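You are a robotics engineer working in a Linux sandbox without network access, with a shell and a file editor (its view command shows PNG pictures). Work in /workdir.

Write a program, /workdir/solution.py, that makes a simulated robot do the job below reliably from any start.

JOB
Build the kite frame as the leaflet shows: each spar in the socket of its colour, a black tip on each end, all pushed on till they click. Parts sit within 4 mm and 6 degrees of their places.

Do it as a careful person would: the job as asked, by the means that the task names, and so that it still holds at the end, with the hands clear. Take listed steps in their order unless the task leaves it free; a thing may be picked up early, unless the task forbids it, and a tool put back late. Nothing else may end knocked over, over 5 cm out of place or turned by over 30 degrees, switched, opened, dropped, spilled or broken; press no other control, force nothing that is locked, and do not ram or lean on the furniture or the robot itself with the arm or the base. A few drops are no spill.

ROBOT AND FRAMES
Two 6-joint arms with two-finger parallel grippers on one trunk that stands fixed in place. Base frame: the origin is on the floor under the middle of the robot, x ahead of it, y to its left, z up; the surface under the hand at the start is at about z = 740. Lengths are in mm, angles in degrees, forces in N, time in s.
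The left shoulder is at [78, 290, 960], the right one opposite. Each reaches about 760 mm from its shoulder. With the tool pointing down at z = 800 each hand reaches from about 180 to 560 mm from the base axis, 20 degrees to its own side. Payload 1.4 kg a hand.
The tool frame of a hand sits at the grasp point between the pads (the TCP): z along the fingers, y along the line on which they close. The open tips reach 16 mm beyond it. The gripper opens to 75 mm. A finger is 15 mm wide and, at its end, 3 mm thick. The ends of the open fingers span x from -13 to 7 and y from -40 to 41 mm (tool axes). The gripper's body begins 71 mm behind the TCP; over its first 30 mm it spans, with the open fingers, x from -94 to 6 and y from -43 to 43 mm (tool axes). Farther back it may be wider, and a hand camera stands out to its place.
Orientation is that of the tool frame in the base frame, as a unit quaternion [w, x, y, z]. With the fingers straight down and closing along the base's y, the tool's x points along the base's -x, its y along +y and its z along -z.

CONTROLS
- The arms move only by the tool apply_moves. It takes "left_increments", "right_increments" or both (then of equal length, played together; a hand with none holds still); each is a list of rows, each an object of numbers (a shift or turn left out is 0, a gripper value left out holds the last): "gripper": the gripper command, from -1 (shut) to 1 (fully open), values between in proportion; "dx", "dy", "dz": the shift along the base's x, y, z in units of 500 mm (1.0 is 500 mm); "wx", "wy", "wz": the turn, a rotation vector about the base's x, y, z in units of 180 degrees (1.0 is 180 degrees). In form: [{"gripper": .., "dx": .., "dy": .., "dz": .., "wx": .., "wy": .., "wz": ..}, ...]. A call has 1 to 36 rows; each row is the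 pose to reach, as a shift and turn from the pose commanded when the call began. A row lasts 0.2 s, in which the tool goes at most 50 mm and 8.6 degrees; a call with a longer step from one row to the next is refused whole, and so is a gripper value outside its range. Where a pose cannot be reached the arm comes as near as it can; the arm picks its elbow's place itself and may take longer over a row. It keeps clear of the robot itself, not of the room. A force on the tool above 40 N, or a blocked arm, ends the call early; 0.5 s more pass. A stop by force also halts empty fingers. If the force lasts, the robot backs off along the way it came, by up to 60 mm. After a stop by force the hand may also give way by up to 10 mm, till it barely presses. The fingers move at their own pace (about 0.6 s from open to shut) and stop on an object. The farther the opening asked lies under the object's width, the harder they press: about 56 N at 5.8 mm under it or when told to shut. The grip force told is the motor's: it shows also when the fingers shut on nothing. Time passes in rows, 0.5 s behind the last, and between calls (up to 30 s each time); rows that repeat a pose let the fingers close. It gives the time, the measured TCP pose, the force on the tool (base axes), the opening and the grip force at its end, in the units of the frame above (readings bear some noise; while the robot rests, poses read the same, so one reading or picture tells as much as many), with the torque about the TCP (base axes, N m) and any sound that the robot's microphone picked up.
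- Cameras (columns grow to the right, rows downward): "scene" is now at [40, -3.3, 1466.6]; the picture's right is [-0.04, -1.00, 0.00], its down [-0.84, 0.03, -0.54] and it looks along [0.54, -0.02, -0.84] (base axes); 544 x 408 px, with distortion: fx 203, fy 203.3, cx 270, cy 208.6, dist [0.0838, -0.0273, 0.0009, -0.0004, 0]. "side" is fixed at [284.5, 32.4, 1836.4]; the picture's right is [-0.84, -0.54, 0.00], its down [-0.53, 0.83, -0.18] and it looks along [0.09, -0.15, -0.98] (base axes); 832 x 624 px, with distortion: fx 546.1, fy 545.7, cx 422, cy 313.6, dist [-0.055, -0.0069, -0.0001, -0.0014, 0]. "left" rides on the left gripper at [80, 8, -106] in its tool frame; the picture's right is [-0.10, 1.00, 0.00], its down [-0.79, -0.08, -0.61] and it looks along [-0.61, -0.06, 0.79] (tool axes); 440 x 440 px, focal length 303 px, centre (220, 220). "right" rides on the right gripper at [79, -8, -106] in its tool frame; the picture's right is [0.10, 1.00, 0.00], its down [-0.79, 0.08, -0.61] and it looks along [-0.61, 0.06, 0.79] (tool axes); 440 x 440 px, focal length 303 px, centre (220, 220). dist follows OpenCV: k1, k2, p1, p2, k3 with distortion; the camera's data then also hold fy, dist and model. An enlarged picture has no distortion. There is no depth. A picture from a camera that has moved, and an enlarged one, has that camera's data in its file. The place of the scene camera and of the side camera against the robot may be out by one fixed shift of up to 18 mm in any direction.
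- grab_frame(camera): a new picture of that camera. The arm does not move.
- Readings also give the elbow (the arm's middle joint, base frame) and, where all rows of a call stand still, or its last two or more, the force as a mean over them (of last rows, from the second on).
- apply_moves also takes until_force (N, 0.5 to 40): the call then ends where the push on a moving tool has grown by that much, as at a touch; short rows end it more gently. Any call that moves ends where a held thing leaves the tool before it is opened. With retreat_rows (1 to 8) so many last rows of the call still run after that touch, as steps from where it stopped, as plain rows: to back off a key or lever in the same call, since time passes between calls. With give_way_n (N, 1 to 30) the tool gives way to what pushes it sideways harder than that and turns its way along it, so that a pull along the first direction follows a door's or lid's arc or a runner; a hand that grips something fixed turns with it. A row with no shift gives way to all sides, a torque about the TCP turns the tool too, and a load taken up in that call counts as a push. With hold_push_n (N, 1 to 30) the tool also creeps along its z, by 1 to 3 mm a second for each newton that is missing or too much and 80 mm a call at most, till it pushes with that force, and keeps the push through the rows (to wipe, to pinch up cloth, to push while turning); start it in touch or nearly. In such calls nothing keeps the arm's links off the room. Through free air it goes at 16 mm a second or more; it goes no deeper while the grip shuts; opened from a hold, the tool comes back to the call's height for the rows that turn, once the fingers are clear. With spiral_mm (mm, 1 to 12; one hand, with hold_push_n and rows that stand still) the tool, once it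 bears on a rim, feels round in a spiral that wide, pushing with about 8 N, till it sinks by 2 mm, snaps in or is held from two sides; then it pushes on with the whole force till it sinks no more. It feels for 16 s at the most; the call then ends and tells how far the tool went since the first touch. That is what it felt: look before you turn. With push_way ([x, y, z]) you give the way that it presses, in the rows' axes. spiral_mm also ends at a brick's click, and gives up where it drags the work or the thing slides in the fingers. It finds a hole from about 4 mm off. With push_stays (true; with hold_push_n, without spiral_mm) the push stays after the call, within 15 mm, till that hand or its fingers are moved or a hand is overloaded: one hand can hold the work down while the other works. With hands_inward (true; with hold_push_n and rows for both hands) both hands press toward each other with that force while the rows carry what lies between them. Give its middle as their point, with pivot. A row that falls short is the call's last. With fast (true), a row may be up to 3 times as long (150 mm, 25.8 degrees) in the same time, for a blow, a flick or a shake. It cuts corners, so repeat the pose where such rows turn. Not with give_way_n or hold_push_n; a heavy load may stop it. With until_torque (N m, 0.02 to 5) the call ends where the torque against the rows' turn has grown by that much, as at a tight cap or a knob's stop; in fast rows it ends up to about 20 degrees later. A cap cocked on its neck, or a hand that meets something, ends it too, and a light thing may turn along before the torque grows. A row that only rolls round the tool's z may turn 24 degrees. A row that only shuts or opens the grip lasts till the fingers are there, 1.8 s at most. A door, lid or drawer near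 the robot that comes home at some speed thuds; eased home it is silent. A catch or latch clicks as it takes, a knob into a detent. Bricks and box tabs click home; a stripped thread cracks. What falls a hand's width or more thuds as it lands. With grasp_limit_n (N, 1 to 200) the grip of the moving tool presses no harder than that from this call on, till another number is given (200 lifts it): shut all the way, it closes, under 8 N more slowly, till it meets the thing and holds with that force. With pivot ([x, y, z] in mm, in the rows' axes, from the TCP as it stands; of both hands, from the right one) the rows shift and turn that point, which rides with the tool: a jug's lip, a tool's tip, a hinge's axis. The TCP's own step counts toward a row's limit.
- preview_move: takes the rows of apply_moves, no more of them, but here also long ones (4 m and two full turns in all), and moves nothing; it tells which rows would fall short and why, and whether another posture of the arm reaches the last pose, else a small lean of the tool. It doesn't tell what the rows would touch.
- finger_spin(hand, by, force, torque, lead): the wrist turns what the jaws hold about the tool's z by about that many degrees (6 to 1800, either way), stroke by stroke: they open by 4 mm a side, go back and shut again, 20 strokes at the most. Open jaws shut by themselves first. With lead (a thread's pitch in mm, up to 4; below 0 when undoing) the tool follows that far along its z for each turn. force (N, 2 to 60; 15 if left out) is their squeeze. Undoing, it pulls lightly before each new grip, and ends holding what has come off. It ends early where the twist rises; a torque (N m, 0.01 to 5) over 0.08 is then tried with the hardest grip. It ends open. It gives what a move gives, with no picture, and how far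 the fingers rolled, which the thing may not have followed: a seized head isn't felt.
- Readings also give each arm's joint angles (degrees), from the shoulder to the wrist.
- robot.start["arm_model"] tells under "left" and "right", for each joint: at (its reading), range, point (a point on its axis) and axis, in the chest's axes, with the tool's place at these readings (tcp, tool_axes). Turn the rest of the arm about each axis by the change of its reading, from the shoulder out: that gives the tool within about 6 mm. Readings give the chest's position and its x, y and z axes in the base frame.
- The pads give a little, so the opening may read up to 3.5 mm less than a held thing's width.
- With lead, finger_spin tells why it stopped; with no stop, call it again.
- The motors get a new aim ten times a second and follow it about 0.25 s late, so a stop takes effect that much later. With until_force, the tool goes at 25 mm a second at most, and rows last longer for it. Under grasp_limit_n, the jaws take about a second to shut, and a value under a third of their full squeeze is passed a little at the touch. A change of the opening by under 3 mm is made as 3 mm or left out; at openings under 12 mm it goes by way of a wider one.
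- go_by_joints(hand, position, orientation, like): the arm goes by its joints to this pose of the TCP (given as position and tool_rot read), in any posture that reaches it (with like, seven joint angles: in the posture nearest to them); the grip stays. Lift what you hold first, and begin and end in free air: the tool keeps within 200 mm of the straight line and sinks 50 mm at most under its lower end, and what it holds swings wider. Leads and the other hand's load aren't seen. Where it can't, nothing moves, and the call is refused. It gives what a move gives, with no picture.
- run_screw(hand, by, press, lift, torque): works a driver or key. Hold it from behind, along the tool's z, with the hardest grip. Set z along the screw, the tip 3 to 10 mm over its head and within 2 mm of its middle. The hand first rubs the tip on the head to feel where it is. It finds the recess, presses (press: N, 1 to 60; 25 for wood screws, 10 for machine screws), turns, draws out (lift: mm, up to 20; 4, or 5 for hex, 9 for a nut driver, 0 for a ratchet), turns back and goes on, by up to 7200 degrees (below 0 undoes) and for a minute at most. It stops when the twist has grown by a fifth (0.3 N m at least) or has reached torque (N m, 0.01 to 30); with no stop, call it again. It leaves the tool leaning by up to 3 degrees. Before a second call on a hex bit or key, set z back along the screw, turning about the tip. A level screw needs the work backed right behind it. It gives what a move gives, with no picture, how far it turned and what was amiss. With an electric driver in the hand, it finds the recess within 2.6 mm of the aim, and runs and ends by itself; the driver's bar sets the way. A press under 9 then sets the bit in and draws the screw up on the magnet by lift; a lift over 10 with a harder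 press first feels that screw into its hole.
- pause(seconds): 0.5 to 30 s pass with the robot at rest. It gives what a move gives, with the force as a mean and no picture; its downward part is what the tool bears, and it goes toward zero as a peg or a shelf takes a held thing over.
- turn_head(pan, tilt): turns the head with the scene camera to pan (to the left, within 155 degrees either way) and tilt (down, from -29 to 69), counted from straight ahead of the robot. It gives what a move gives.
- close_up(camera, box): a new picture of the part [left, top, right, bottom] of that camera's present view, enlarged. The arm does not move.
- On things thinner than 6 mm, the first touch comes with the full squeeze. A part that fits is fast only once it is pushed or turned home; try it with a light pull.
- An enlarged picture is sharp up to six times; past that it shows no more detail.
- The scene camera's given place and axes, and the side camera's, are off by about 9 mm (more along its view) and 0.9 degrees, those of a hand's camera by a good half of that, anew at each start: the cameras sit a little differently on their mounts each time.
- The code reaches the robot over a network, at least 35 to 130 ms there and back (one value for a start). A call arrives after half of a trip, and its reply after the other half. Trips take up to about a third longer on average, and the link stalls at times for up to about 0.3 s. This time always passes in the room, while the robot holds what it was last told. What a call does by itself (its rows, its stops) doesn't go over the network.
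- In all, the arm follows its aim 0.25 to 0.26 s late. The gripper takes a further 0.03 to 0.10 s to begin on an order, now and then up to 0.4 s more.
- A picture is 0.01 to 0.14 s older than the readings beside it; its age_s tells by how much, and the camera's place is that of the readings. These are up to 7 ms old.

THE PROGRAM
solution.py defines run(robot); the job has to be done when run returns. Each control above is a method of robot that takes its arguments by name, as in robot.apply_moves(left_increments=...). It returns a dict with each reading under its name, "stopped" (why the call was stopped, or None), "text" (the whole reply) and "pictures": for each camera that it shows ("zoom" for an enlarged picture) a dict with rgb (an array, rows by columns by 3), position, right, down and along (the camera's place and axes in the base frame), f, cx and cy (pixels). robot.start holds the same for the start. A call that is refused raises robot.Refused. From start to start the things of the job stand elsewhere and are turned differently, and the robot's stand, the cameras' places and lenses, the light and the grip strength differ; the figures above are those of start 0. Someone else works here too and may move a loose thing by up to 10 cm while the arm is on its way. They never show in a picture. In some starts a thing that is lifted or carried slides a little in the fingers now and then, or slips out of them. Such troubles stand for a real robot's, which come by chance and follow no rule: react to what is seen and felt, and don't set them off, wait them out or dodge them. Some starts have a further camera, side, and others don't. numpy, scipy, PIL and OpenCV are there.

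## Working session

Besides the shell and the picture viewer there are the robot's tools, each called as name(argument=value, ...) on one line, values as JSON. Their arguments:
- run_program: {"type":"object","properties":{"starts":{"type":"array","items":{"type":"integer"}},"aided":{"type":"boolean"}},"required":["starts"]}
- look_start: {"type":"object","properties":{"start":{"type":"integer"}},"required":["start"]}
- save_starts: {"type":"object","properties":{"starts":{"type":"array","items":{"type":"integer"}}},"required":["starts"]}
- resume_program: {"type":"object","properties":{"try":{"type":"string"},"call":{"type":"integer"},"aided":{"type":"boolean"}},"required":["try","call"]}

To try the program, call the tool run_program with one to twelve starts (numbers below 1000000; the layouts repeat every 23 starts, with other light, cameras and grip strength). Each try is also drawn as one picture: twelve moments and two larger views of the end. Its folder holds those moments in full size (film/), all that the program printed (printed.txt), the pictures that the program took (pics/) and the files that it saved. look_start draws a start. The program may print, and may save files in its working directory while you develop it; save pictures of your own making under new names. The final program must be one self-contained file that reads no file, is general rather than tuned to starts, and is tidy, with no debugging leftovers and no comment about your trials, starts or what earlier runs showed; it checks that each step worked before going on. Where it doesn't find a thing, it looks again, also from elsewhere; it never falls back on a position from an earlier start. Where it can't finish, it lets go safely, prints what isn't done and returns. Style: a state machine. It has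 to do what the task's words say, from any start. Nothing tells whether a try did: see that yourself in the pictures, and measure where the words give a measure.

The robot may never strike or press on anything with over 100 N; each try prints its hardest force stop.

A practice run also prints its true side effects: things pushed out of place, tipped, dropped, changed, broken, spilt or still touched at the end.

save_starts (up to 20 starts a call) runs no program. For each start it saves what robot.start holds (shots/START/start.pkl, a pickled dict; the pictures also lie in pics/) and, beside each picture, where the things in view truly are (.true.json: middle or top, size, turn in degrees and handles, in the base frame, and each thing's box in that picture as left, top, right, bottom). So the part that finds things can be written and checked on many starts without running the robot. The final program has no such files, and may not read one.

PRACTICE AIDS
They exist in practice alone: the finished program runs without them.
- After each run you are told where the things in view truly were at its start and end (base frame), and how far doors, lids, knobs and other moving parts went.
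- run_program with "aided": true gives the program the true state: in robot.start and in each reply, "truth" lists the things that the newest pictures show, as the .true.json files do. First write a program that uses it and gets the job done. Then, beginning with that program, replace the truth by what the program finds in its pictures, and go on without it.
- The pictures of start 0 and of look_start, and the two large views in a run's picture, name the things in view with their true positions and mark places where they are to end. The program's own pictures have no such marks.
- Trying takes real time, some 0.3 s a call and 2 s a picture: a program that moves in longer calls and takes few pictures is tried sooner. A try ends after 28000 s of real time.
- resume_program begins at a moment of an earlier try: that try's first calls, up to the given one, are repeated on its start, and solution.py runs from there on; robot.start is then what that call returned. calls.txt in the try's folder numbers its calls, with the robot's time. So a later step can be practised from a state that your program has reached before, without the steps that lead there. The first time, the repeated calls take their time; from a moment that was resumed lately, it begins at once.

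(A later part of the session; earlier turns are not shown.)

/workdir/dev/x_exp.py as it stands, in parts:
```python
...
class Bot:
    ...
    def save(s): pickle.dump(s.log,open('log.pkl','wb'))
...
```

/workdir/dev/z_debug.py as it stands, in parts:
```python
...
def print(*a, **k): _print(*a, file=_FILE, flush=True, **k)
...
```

View /workdir/pics/m.png

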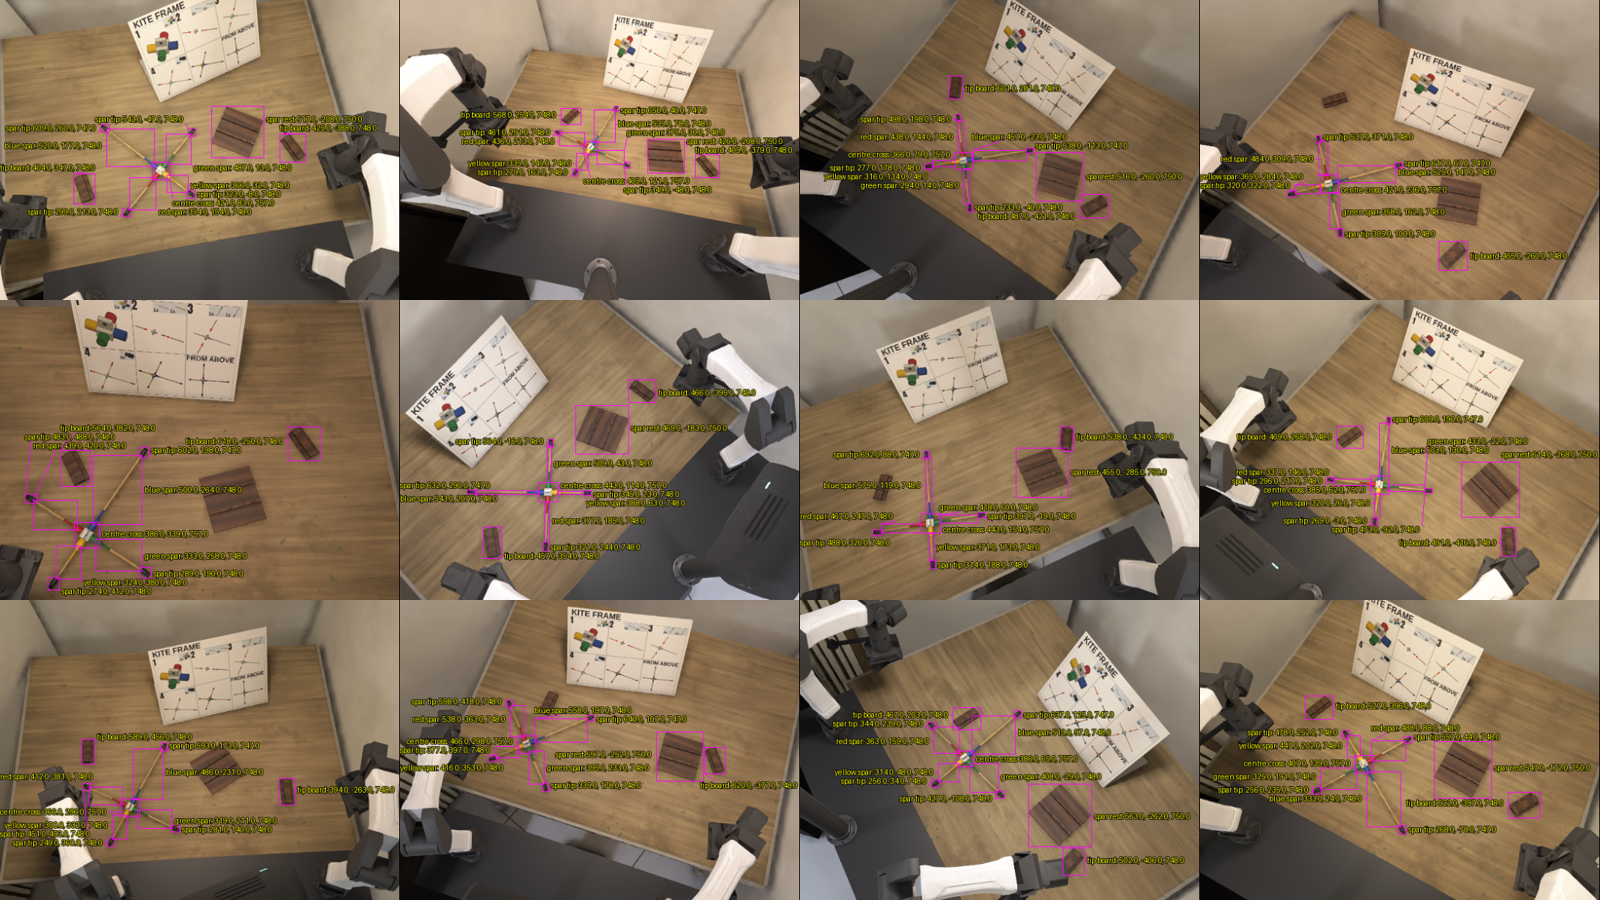

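```bash
cd /workdir && cmp solution.py dev/bak/solution_047.py && wc -l solution.py && cat dev/chk.py && ls
```

```text
1708 solution.py
import numpy as np, sys
# start: cross x y yaw; then x y yaw of yellow, blue, red, green and the four tips
for line in sys.stdin.read().strip().split('\n'):
    v=np.array(line.split(),float); s=int(v[0]); c=v[1:3]; a=np.radians(v[3]); P=v[4:].reshape(8,3)
    want=[(180,74),(0,136.5),(90,96.5),(270,96.5)]; tips=[(180,133),(0,258),(90,178),(270,178)]
    at=lambda w:c+w[1]*np.array([np.cos(a+np.radians(w[0])),np.sin(a+np.radians(w[0]))])
    for p in P[4:]: want.append(min(tips,key=lambda w:np.linalg.norm(at(w)-p[:2])))
    assert len(set(want[4:]))==4
    d=[np.linalg.norm(at(w)-p[:2]) for w,p in zip(want,P)]; r=[np.linalg.norm(p[:2]-c)-w[1] for w,p in zip(want,P)]
    t=[abs((p[2]-v[3]-w[0]-90+90)%180-90) for w,p in zip(want,P)]
    print(s,'worst offset %.1f mm, along axis %.1f mm, angle %.0f deg'%(max(d),max(np.abs(r)),max(t)))
__pycache__
dev
pics
runs
shots
solution.py
start0
summ.py
```

run_program(starts=[219,220,221,222,223,224,225,226,227,228,229])

```text
start 219: the program ran to its end; ended at 945 s after 452 calls; force stops 0; side effects: none; picture: runs/048_start219/film.png
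truly, at the start (base frame, mm): centre cross middle [418.0, 244.0, 757.0], turned 115.0 degrees; yellow spar middle [590.0, -248.0, 759.0], turned -62.0 degrees; spar tip middle [596.0, 167.0, 761.0], turned 30.0 degrees; blue spar middle [582.0, -214.0, 759.0], turned -62.0 degrees; spar tip middle [472.0, -455.0, 761.0], turned 34.0 degrees; red spar middle [566.0, -184.0, 759.0], turned -62.0 degrees; spar tip middle [634.0, 189.0, 761.0], turned 30.0 degrees; green spar middle [614.0, -274.0, 759.0], turned -62.0 degrees; spar tip middle [508.0, -430.0, 761.0], turned 34.0 degrees; tip board middle [490.0, -444.0, 748.0], turned -56.0 degrees; tip board middle [614.0, 177.0, 748.0], turned -60.0 degrees
truly, at the end (base frame, mm): centre cross middle [467.0, 262.0, 757.0], turned -78.0 degrees; yellow spar middle [450.0, 334.0, 748.0], turned -168.0 degrees; spar tip middle [522.0, 10.0, 747.0], turned -167.0 degrees; blue spar middle [496.0, 128.0, 748.0], turned 13.0 degrees; spar tip middle [641.0, 300.0, 748.0], turned -78.0 degrees; red spar middle [561.0, 283.0, 748.0], turned 103.0 degrees; spar tip middle [438.0, 392.0, 748.0], turned 12.0 degrees; green spar middle [372.0, 241.0, 748.0], turned 102.0 degrees; spar tip middle [293.0, 223.0, 748.0], turned 103.0 degrees; tip board middle [488.0, -444.0, 748.0], turned -57.0 degrees; spar rest middle [583.0, -235.0, 750.0], turned -61.0 degrees
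inspect: the tip is not where it was seen
The kite frame is built.

start 220: the program ran to its end; ended at 1080 s after 530 calls; force stops 0; side effects: none; picture: runs/048_start220/film.png
truly, at the start (base frame, mm): centre cross middle [442.0, -51.0, 757.0], turned -32.0 degrees; yellow spar middle [448.0, -256.0, 759.0], turned -96.0 degrees; spar tip middle [405.0, 397.0, 761.0], turned -19.0 degrees; blue spar middle [460.0, -224.0, 759.0], turned -96.0 degrees; spar tip middle [635.0, -332.0, 761.0], turned -24.0 degrees; red spar middle [463.0, -190.0, 759.0], turned -96.0 degrees; spar tip middle [447.0, 383.0, 761.0], turned -19.0 degrees; green spar middle [453.0, -291.0, 759.0], turned -96.0 degrees; spar tip middle [675.0, -349.0, 761.0], turned -24.0 degrees; tip board middle [424.0, 389.0, 748.0], turned -108.0 degrees; spar rest middle [449.0, -239.0, 750.0], turned -96.0 degrees
truly, at the end (base frame, mm): centre cross middle [424.0, 136.0, 757.0], turned -62.0 degrees; yellow spar middle [389.0, 201.0, 748.0], turned -152.0 degrees; spar tip middle [361.0, 253.0, 748.0], turned 28.0 degrees; blue spar middle [489.0, 15.0, 748.0], turned 29.0 degrees; spar tip middle [267.0, 51.0, 748.0], turned 118.0 degrees; red spar middle [509.0, 181.0, 748.0], turned 118.0 degrees; spar tip middle [546.0, -92.0, 747.0], turned 28.0 degrees; green spar middle [339.0, 90.0, 748.0], turned 118.0 degrees; spar tip middle [581.0, 220.0, 748.0], turned -62.0 degrees; tip board middle [425.0, 392.0, 748.0], turned -106.0 degrees; spar rest middle [448.0, -245.0, 750.0], turned -96.0 degrees
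pick: the tip does not lie as expected
pick: the fingers stopped at 0.0 mm on the tip
The kite frame is built.

start 221: the program ran to its end; ended at 938 s after 433 calls; force stops 0; side effects: none; picture: runs/048_start221/film.png
truly, at the start (base frame, mm): centre cross middle [467.0, 402.0, 757.0], turned 172.0 degrees; yellow spar middle [525.0, -57.0, 759.0], turned -112.0 degrees; spar tip middle [634.0, 410.0, 761.0], turned -19.0 degrees; blue spar middle [546.0, -28.0, 759.0], turned -112.0 degrees; spar tip middle [511.0, -267.0, 761.0], turned -18.0 degrees; red spar middle [558.0, 3.0, 759.0], turned -112.0 degrees; spar tip middle [676.0, 395.0, 761.0], turned -19.0 degrees; green spar middle [520.0, -91.0, 759.0], turned -112.0 degrees; spar tip middle [553.0, -281.0, 761.0], turned -18.0 degrees; tip board middle [531.0, -275.0, 748.0], turned -108.0 degrees
truly, at the end (base frame, mm): centre cross middle [402.0, 217.0, 757.0], turned -27.0 degrees; yellow spar middle [336.0, 252.0, 748.0], turned -118.0 degrees; spar tip middle [631.0, 98.0, 747.0], turned -117.0 degrees; blue spar middle [523.0, 154.0, 748.0], turned 63.0 degrees; spar tip middle [319.0, 59.0, 748.0], turned 154.0 degrees; red spar middle [446.0, 303.0, 748.0], turned 153.0 degrees; spar tip middle [283.0, 279.0, 748.0], turned 63.0 degrees; green spar middle [357.0, 132.0, 748.0], turned 152.0 degrees; spar tip middle [484.0, 375.0, 748.0], turned -28.0 degrees; tip board middle [529.0, -274.0, 748.0], turned -108.0 degrees
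The kite frame is built.

start 222: the program ran to its end; ended at 927 s after 440 calls; force stops 0; side effects: none; picture: runs/048_start222/film.png
truly, at the start (base frame, mm): centre cross middle [555.0, 190.0, 757.0], turned 7.0 degrees; yellow spar middle [398.0, -215.0, 759.0], turned -86.0 degrees; spar tip middle [540.0, 363.0, 761.0], turned 8.0 degrees; blue spar middle [405.0, -181.0, 759.0], turned -86.0 degrees; spar tip middle [596.0, -385.0, 761.0], turned -23.0 degrees; red spar middle [403.0, -147.0, 759.0], turned -86.0 degrees; spar tip middle [583.0, 369.0, 761.0], turned 8.0 degrees; green spar middle [409.0, -249.0, 759.0], turned -86.0 degrees; spar tip middle [637.0, -402.0, 761.0], turned -23.0 degrees; spar rest middle [397.0, -198.0, 750.0], turned -86.0 degrees; tip board middle [615.0, -394.0, 748.0], turned -113.0 degrees; tip board middle [561.0, 365.0, 748.0], turned -82.0 degrees
truly, at the end (base frame, mm): centre cross middle [400.0, 133.0, 757.0], turned -15.0 degrees; yellow spar middle [328.0, 152.0, 748.0], turned -105.0 degrees; spar tip middle [649.0, 66.0, 747.0], turned -105.0 degrees; blue spar middle [532.0, 97.0, 748.0], turned 75.0 degrees; spar tip middle [354.0, -40.0, 748.0], turned 165.0 degrees; red spar middle [425.0, 226.0, 748.0], turned 165.0 degrees; spar tip middle [271.0, 167.0, 748.0], turned 75.0 degrees; green spar middle [375.0, 39.0, 748.0], turned 165.0 degrees; spar tip middle [446.0, 305.0, 748.0], turned -15.0 degrees; spar rest middle [398.0, -211.0, 750.0], turned -85.0 degrees; tip board middle [560.0, 364.0, 748.0], turned -82.0 degrees; tip board middle [614.0, -394.0, 748.0], turned -113.0 degrees
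The kite frame is built.

start 223: the program ran to its end; ended at 899 s after 428 calls; force stops 0; side effects: none; picture: runs/048_start223/film.png
truly, at the start (base frame, mm): centre cross middle [462.0, 163.0, 757.0], turned 68.0 degrees; yellow spar middle [595.0, -27.0, 759.0], turned -113.0 degrees; spar tip middle [634.0, 449.0, 761.0], turned -39.0 degrees; blue spar middle [616.0, 1.0, 759.0], turned -113.0 degrees; spar tip middle [460.0, -305.0, 761.0], turned 32.0 degrees; red spar middle [630.0, 32.0, 759.0], turned -113.0 degrees; spar tip middle [668.0, 422.0, 761.0], turned -39.0 degrees; green spar middle [590.0, -61.0, 759.0], turned -113.0 degrees; spar tip middle [497.0, -282.0, 761.0], turned 32.0 degrees; tip board middle [478.0, -295.0, 748.0], turned -58.0 degrees
truly, at the end (base frame, mm): centre cross middle [404.0, 240.0, 757.0], turned -4.0 degrees; yellow spar middle [330.0, 245.0, 748.0], turned -94.0 degrees; spar tip middle [662.0, 223.0, 747.0], turned -94.0 degrees; blue spar middle [540.0, 231.0, 748.0], turned 87.0 degrees; spar tip middle [392.0, 62.0, 748.0], turned 176.0 degrees; red spar middle [410.0, 337.0, 748.0], turned 176.0 degrees; spar tip middle [271.0, 249.0, 748.0], turned 86.0 degrees; green spar middle [398.0, 144.0, 748.0], turned 176.0 degrees; spar tip middle [415.0, 418.0, 748.0], turned -4.0 degrees; tip board middle [478.0, -296.0, 748.0], turned -58.0 degrees
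The kite frame is built.

start 224: the program ran to its end; ended at 977 s after 455 calls; force stops 0; side effects: none; picture: runs/048_start224/film.png
truly, at the start (base frame, mm): centre cross middle [452.0, -98.0, 757.0], turned -39.0 degrees; yellow spar middle [470.0, -261.0, 759.0], turned -81.0 degrees; spar tip middle [464.0, 256.0, 761.0], turned 14.0 degrees; blue spar middle [473.0, -226.0, 759.0], turned -81.0 degrees; spar tip middle [428.0, -400.0, 761.0], turned -31.0 degrees; red spar middle [468.0, -192.0, 759.0], turned -81.0 degrees; spar tip middle [507.0, 267.0, 761.0], turned 14.0 degrees; green spar middle [483.0, -293.0, 759.0], turned -81.0 degrees; spar tip middle [466.0, -422.0, 761.0], turned -31.0 degrees; spar rest middle [467.0, -243.0, 750.0], turned -81.0 degrees; tip board middle [446.0, -411.0, 748.0], turned -120.0 degrees; tip board middle [485.0, 260.0, 748.0], turned -76.0 degrees
truly, at the end (base frame, mm): centre cross middle [366.0, 116.0, 757.0], turned 13.0 degrees; yellow spar middle [293.0, 100.0, 748.0], turned -77.0 degrees; spar tip middle [236.0, 87.0, 748.0], turned 103.0 degrees; blue spar middle [499.0, 147.0, 748.0], turned 103.0 degrees; spar tip middle [405.0, -57.0, 748.0], turned -167.0 degrees; red spar middle [344.0, 211.0, 748.0], turned -167.0 degrees; spar tip middle [617.0, 174.0, 747.0], turned -77.0 degrees; green spar middle [387.0, 22.0, 748.0], turned -167.0 degrees; spar tip middle [326.0, 290.0, 748.0], turned 13.0 degrees; tip board middle [447.0, -409.0, 748.0], turned -122.0 degrees; spar rest middle [467.0, -242.0, 750.0], turned -81.0 degrees; tip board middle [485.0, 258.0, 748.0], turned -76.0 degrees
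The kite frame is built.

start 225: the program ran to its end; ended at 897 s after 442 calls; force stops 0; side effects: none; picture: runs/048_start225/film.png
truly, at the start (base frame, mm): centre cross middle [552.0, 150.0, 757.0], turned 127.0 degrees; yellow spar middle [621.0, -233.0, 759.0], turned -99.0 degrees; spar tip middle [526.0, 371.0, 761.0], turned 9.0 degrees; blue spar middle [635.0, -201.0, 759.0], turned -99.0 degrees; spar tip middle [607.0, -354.0, 761.0], turned 7.0 degrees; red spar middle [641.0, -168.0, 759.0], turned -99.0 degrees; spar tip middle [569.0, 379.0, 761.0], turned 9.0 degrees; green spar middle [625.0, -268.0, 759.0], turned -99.0 degrees; spar tip middle [651.0, -349.0, 761.0], turned 7.0 degrees; tip board middle [547.0, 374.0, 748.0], turned -80.0 degrees; tip board middle [628.0, -352.0, 748.0], turned -83.0 degrees
truly, at the end (base frame, mm): centre cross middle [464.0, 181.0, 757.0], turned 30.0 degrees; yellow spar middle [399.0, 144.0, 748.0], turned -60.0 degrees; spar tip middle [687.0, 311.0, 747.0], turned -60.0 degrees; blue spar middle [582.0, 250.0, 748.0], turned 121.0 degrees; spar tip middle [553.0, 27.0, 748.0], turned -150.0 degrees; red spar middle [415.0, 265.0, 748.0], turned -150.0 degrees; spar tip middle [348.0, 114.0, 748.0], turned 120.0 degrees; green spar middle [512.0, 98.0, 748.0], turned -150.0 degrees; spar tip middle [374.0, 335.0, 748.0], turned 30.0 degrees; tip board middle [547.0, 372.0, 748.0], turned -81.0 degrees; tip board middle [628.0, -354.0, 748.0], turned -84.0 degrees
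The kite frame is built.

start 226: the program ran to its end; ended at 1010 s after 481 calls; force stops 0; side effects: none; picture: runs/048_start226/film.png
truly, at the start (base frame, mm): centre cross middle [495.0, 170.0, 757.0], turned 162.0 degrees; yellow spar middle [662.0, -8.0, 759.0], turned -57.0 degrees; spar tip middle [528.0, 429.0, 761.0], turned -23.0 degrees; blue spar middle [651.0, 25.0, 759.0], turned -57.0 degrees; spar tip middle [485.0, -151.0, 761.0], turned 6.0 degrees; red spar middle [632.0, 54.0, 759.0], turned -57.0 degrees; spar tip middle [569.0, 412.0, 761.0], turned -23.0 degrees; green spar middle [688.0, -32.0, 759.0], turned -57.0 degrees; spar tip middle [529.0, -147.0, 761.0], turned 6.0 degrees; tip board middle [506.0, -150.0, 748.0], turned -84.0 degrees; tip board middle [547.0, 420.0, 748.0], turned -113.0 degrees
truly, at the end (base frame, mm): centre cross middle [427.0, 239.0, 757.0], turned 19.0 degrees; yellow spar middle [356.0, 215.0, 748.0], turned -71.0 degrees; spar tip middle [671.0, 322.0, 747.0], turned -71.0 degrees; blue spar middle [556.0, 283.0, 748.0], turned 109.0 degrees; spar tip middle [484.0, 70.0, 748.0], turned -161.0 degrees; red spar middle [395.0, 330.0, 748.0], turned -161.0 degrees; spar tip middle [300.0, 195.0, 748.0], turned 109.0 degrees; green spar middle [458.0, 147.0, 748.0], turned -161.0 degrees; spar tip middle [369.0, 407.0, 748.0], turned 19.0 degrees; tip board middle [547.0, 421.0, 748.0], turned -113.0 degrees; tip board middle [504.0, -151.0, 748.0], turned -85.0 degrees
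pick: the cross does not lie as expected
pick: the fingers stopped at 14.1 mm on the yellow
pick: the fingers stopped at 14.1 mm on the yellow
The kite frame is built.

start 227: the program ran to its end; ended at 913 s after 443 calls; force stops 0; side effects: none; picture: runs/048_start227/film.png
truly, at the start (base frame, mm): centre cross middle [515.0, 474.0, 757.0], turned -88.0 degrees; yellow spar middle [467.0, -176.0, 759.0], turned -97.0 degrees; spar tip middle [617.0, 298.0, 761.0], turned 10.0 degrees; blue spar middle [480.0, -143.0, 759.0], turned -97.0 degrees; spar tip middle [621.0, -328.0, 761.0], turned 34.0 degrees; red spar middle [485.0, -110.0, 759.0], turned -97.0 degrees; spar tip middle [660.0, 305.0, 761.0], turned 10.0 degrees; green spar middle [472.0, -211.0, 759.0], turned -97.0 degrees; spar tip middle [658.0, -304.0, 761.0], turned 34.0 degrees; spar rest middle [469.0, -158.0, 750.0], turned -97.0 degrees; tip board middle [639.0, -317.0, 748.0], turned -56.0 degrees; tip board middle [638.0, 300.0, 748.0], turned -80.0 degrees
truly, at the end (base frame, mm): centre cross middle [426.0, 315.0, 757.0], turned -44.0 degrees; yellow spar middle [373.0, 366.0, 748.0], turned -134.0 degrees; spar tip middle [613.0, 137.0, 747.0], turned -134.0 degrees; blue spar middle [525.0, 220.0, 748.0], turned 47.0 degrees; spar tip middle [303.0, 186.0, 748.0], turned 136.0 degrees; red spar middle [493.0, 385.0, 748.0], turned 136.0 degrees; spar tip middle [330.0, 407.0, 748.0], turned 46.0 degrees; green spar middle [360.0, 245.0, 748.0], turned 136.0 degrees; spar tip middle [549.0, 444.0, 748.0], turned -44.0 degrees; spar rest middle [468.0, -169.0, 750.0], turned -98.0 degrees; tip board middle [635.0, -315.0, 748.0], turned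 -56.0 degrees; tip board middle [636.0, 304.0, 748.0], turned -80.0 degrees
The kite frame is built.

start 228: the program ran to its end; ended at 890 s after 426 calls; force stops 0; side effects: none; picture: runs/048_start228/film.png
truly, at the start (base frame, mm): centre cross middle [464.0, 189.0, 757.0], turned -97.0 degrees; yellow spar middle [514.0, -116.0, 759.0], turned -57.0 degrees; spar tip middle [641.0, 338.0, 761.0], turned 36.0 degrees; blue spar middle [503.0, -83.0, 759.0], turned -57.0 degrees; spar tip middle [579.0, -328.0, 761.0], turned 10.0 degrees; red spar middle [484.0, -54.0, 759.0], turned -57.0 degrees; spar tip middle [677.0, 363.0, 761.0], turned 36.0 degrees; green spar middle [540.0, -140.0, 759.0], turned -57.0 degrees; spar tip middle [623.0, -320.0, 761.0], turned 10.0 degrees; tip board middle [600.0, -325.0, 748.0], turned -80.0 degrees
truly, at the end (base frame, mm): centre cross middle [364.0, 193.0, 757.0], turned -32.0 degrees; yellow spar middle [302.0, 233.0, 748.0], turned -123.0 degrees; spar tip middle [582.0, 54.0, 747.0], turned -122.0 degrees; blue spar middle [480.0, 119.0, 748.0], turned 58.0 degrees; spar tip middle [269.0, 42.0, 748.0], turned 148.0 degrees; red spar middle [416.0, 274.0, 748.0], turned 148.0 degrees; spar tip middle [252.0, 264.0, 748.0], turned 58.0 degrees; green spar middle [312.0, 111.0, 748.0], turned 147.0 degrees; spar tip middle [460.0, 343.0, 748.0], turned -33.0 degrees; tip board middle [600.0, -327.0, 748.0], turned -80.0 degrees; spar rest middle [508.0, -106.0, 750.0], turned -55.0 degrees
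The kite frame is built.

start 229: the program ran to its end; ended at 929 s after 444 calls; force stops 0; side effects: none; picture: runs/048_start229/film.png
truly, at the start (base frame, mm): centre cross middle [557.0, 133.0, 757.0], turned 84.0 degrees; yellow spar middle [578.0, -227.0, 759.0], turned -114.0 degrees; spar tip middle [505.0, 346.0, 761.0], turned -23.0 degrees; blue spar middle [600.0, -200.0, 759.0], turned -114.0 degrees; spar tip middle [651.0, -443.0, 761.0], turned -12.0 degrees; red spar middle [613.0, -169.0, 759.0], turned -114.0 degrees; spar tip middle [545.0, 329.0, 761.0], turned -23.0 degrees; green spar middle [572.0, -262.0, 759.0], turned -114.0 degrees; spar tip middle [694.0, -452.0, 761.0], turned -12.0 degrees; tip board middle [524.0, 337.0, 748.0], turned -113.0 degrees
truly, at the end (base frame, mm): centre cross middle [424.0, 119.0, 757.0], turned 14.0 degrees; yellow spar middle [352.0, 101.0, 748.0], turned -76.0 degrees; spar tip middle [674.0, 182.0, 747.0], turned -76.0 degrees; blue spar middle [556.0, 152.0, 748.0], turned 104.0 degrees; spar tip middle [467.0, -54.0, 748.0], turned -166.0 degrees; red spar middle [400.0, 213.0, 748.0], turned -166.0 degrees; spar tip middle [294.0, 87.0, 748.0], turned 104.0 degrees; green spar middle [447.0, 25.0, 748.0], turned -166.0 degrees; spar tip middle [381.0, 292.0, 748.0], turned 14.0 degrees; tip board middle [522.0, 338.0, 748.0], turned -113.0 degrees; spar rest middle [580.0, -215.0, 750.0], turned -112.0 degrees
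The kite frame is built.
```

```bash
cd /workdir && python3 dev/chk.py <<'EOF'
219 467 262 -78  450 334 -168  496 128 13  561 283 103  372 241 102  522 10 -167  641 300 -78  438 392 12  293 223 103
220 424 136 -62  389 201 -152  489 15 29  509 181 118  339 90 118  361 253 28  267 51 118  546 -92 28  581 220 -62
221 402 217 -27  336 252 -118  523 154 63  446 303 153  357 132 152  631 98 -117  319 59 154  283 279 63  484 375 -28
222 400 133 -15  328 152 -105  532 97 75  425 226 165  375 39 165  649 66 -105  354 -40 165  271 167 75  446 305 -15
223 404 240 -4  330 245 -94  540 231 87  410 337 176  398 144 176  662 223 -94  392 62 176  271 249 86  415 418 -4
224 366 116 13  293 100 -77  499 147 103  344 211 -167  387 22 -167  236 87 103  405 -57 -167  617 174 -77  326 290 13
225 464 181 30  399 144 -60  582 250 121  415 265 -150  512 98 -150  687 311 -60  553 27 -150  348 114 120  374 335 30
226 427 239 19  356 215 -71  556 283 109  395 330 -161  458 147 -161  671 322 -71  484 70 -161  300 195 109  369 407 19
227 426 315 -44  373 366 -134  525 220 47  493 385 136  360 245 136  613 137 -134  303 186 136  330 407 46  549 444 -44
228 364 193 -32  302 233 -123  480 119 58  416 274 148  312 111 147  582 54 -122  269 42 148  252 264 58  460 343 -33
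229 424 119 14  352 101 -76  556 152 104  400 213 -166  447 25 -166  674 182 -76  467 -54 -166  294 87 104  381 292 14
EOF
ls runs/048_start219 runs/048_start219/film; for s in 219 220 221 222 223 224 225 226 227 228 229; do echo "== $s: $(grep -ciE 'thud|left the tool|slip' runs/048_start$s/calls.txt)"; done; head -c 900 runs/048_start226/calls.txt
```

```text
219 worst offset 2.0 mm, along axis 0.8 mm, angle 1 deg
220 worst offset 1.4 mm, along axis 0.9 mm, angle 1 deg
221 worst offset 2.3 mm, along axis 1.2 mm, angle 1 deg
222 worst offset 1.1 mm, along axis 1.0 mm, angle 0 deg
223 worst offset 1.5 mm, along axis 0.7 mm, angle 1 deg
224 worst offset 1.1 mm, along axis 1.0 mm, angle 0 deg
225 worst offset 1.1 mm, along axis 1.0 mm, angle 1 deg
226 worst offset 1.4 mm, along axis 1.4 mm, angle 0 deg
227 worst offset 1.9 mm, along axis 0.7 mm, angle 1 deg
228 worst offset 2.4 mm, along axis 1.1 mm, angle 1 deg
229 worst offset 1.0 mm, along axis 0.9 mm, angle 0 deg
runs/048_start219:
calls.txt
film
film.png
pics
printed.txt
solution.py

runs/048_start219/film:
00_0s.png
01_51s.png
02_105s.png
03_139s.png
04_180s.png
05_231s.png
06_309s.png
07_393s.png
08_492s.png
09_610s.png
10_799s.png
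11_945s.png
== 219: 0
== 220: 0
== 221: 0
== 222: 0
== 223: 0
== 224: 0
== 225: 0
== 226: 0
== 227: 0
== 228: 0
== 229: 0
1 1.5 s apply_moves
2 2.4 s apply_moves
3 2.5 s close_up
4 2.8 s close_up
5 3.0 s close_up
6 3.2 s close_up
7 3.4 s close_up
8 3.6 s close_up
9 3.8 s close_up
10 4.0 s close_up
11 4.2 s close_up
12 4.5 s close_up
13 4.6 s close_up
14 4.9 s close_up
15 5.1 s close_up
16 5.3 s close_up
17 5.5 s close_up
18 17.6 s apply_moves
19 17.7 s grab_frame
20 20.5 s apply_moves
21 24.1 s apply_moves
22 24.2 s grab_frame
23 27.8 s apply_moves
24 30.6 s apply_moves
25 30.6 s grab_frame
26 30.8 s close_up
27 41.7 s apply_moves
28 41.7 s grab_frame
29 41.9 s close_up
30 57.0 s apply_moves
31 57.1 s close_up
32 61.3 s apply_moves
33 61.3 s close_up
34 65.0 s apply_moves
35 66.2 s apply_moves
36 67.4 s apply_moves
37 68.5 s apply_moves
38 68.6 s close_up
39 68.9 s close_up
40 74.8 s apply_moves
41 75.9 s apply_moves
42 78.9 s apply_moves
43 80.1 s apply_moves
44 82.0 s apply_moves
45 85.6 s apply_moves
46 
```

```bash
cd /workdir && python3 - <<'EOF'
from PIL import Image, ImageDraw
import glob
ims=[]
for s in range(219,230):
    f=sorted(glob.glob(f'runs/048_start{s}/film/*.png'))[-1]
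    im=Image.open(f).convert('RGB'); 
    w=520; im=im.resize((w,int(im.height*w/im.width)),Image.LANCZOS)
    ImageDraw.Draw(im).text((5,5),str(s),fill=(255,0,0)); ims.append(im)
W,H=ims[0].size
H=max(i.height for i in ims)
sheet=Image.new('RGB',(W*4,H*3),'white')
for k,im in enumerate(ims): sheet.paste(im,((k%4)*W,(k//4)*H))
sheet.save('dev/sheet_048.png'); print(sheet.size)
EOF
cmp solution.py runs/048_start219/solution.py && echo same; grep -nE "open\(|pickle|truth|imwrite|\.save\(|np\.load" solution.py
```

```text
(2080, 975)
same
```

View /workdir/dev/sheet_048.png

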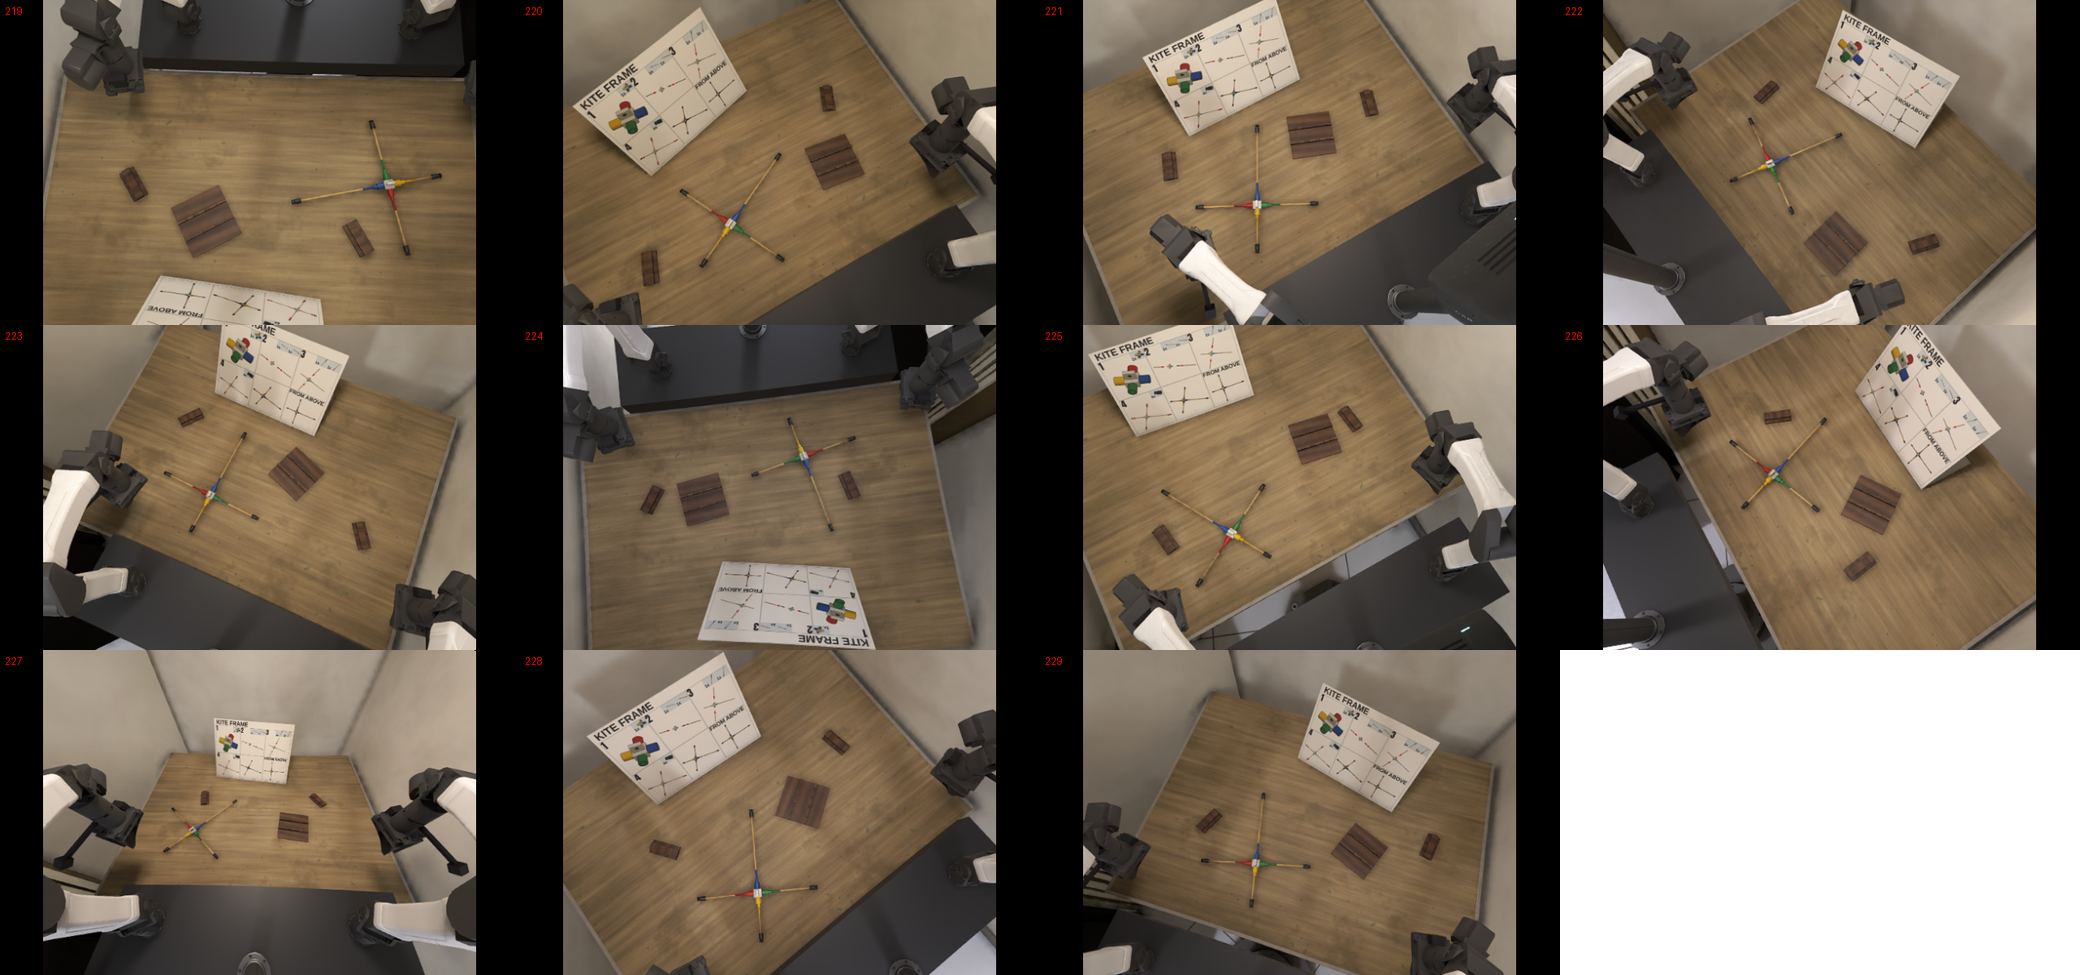

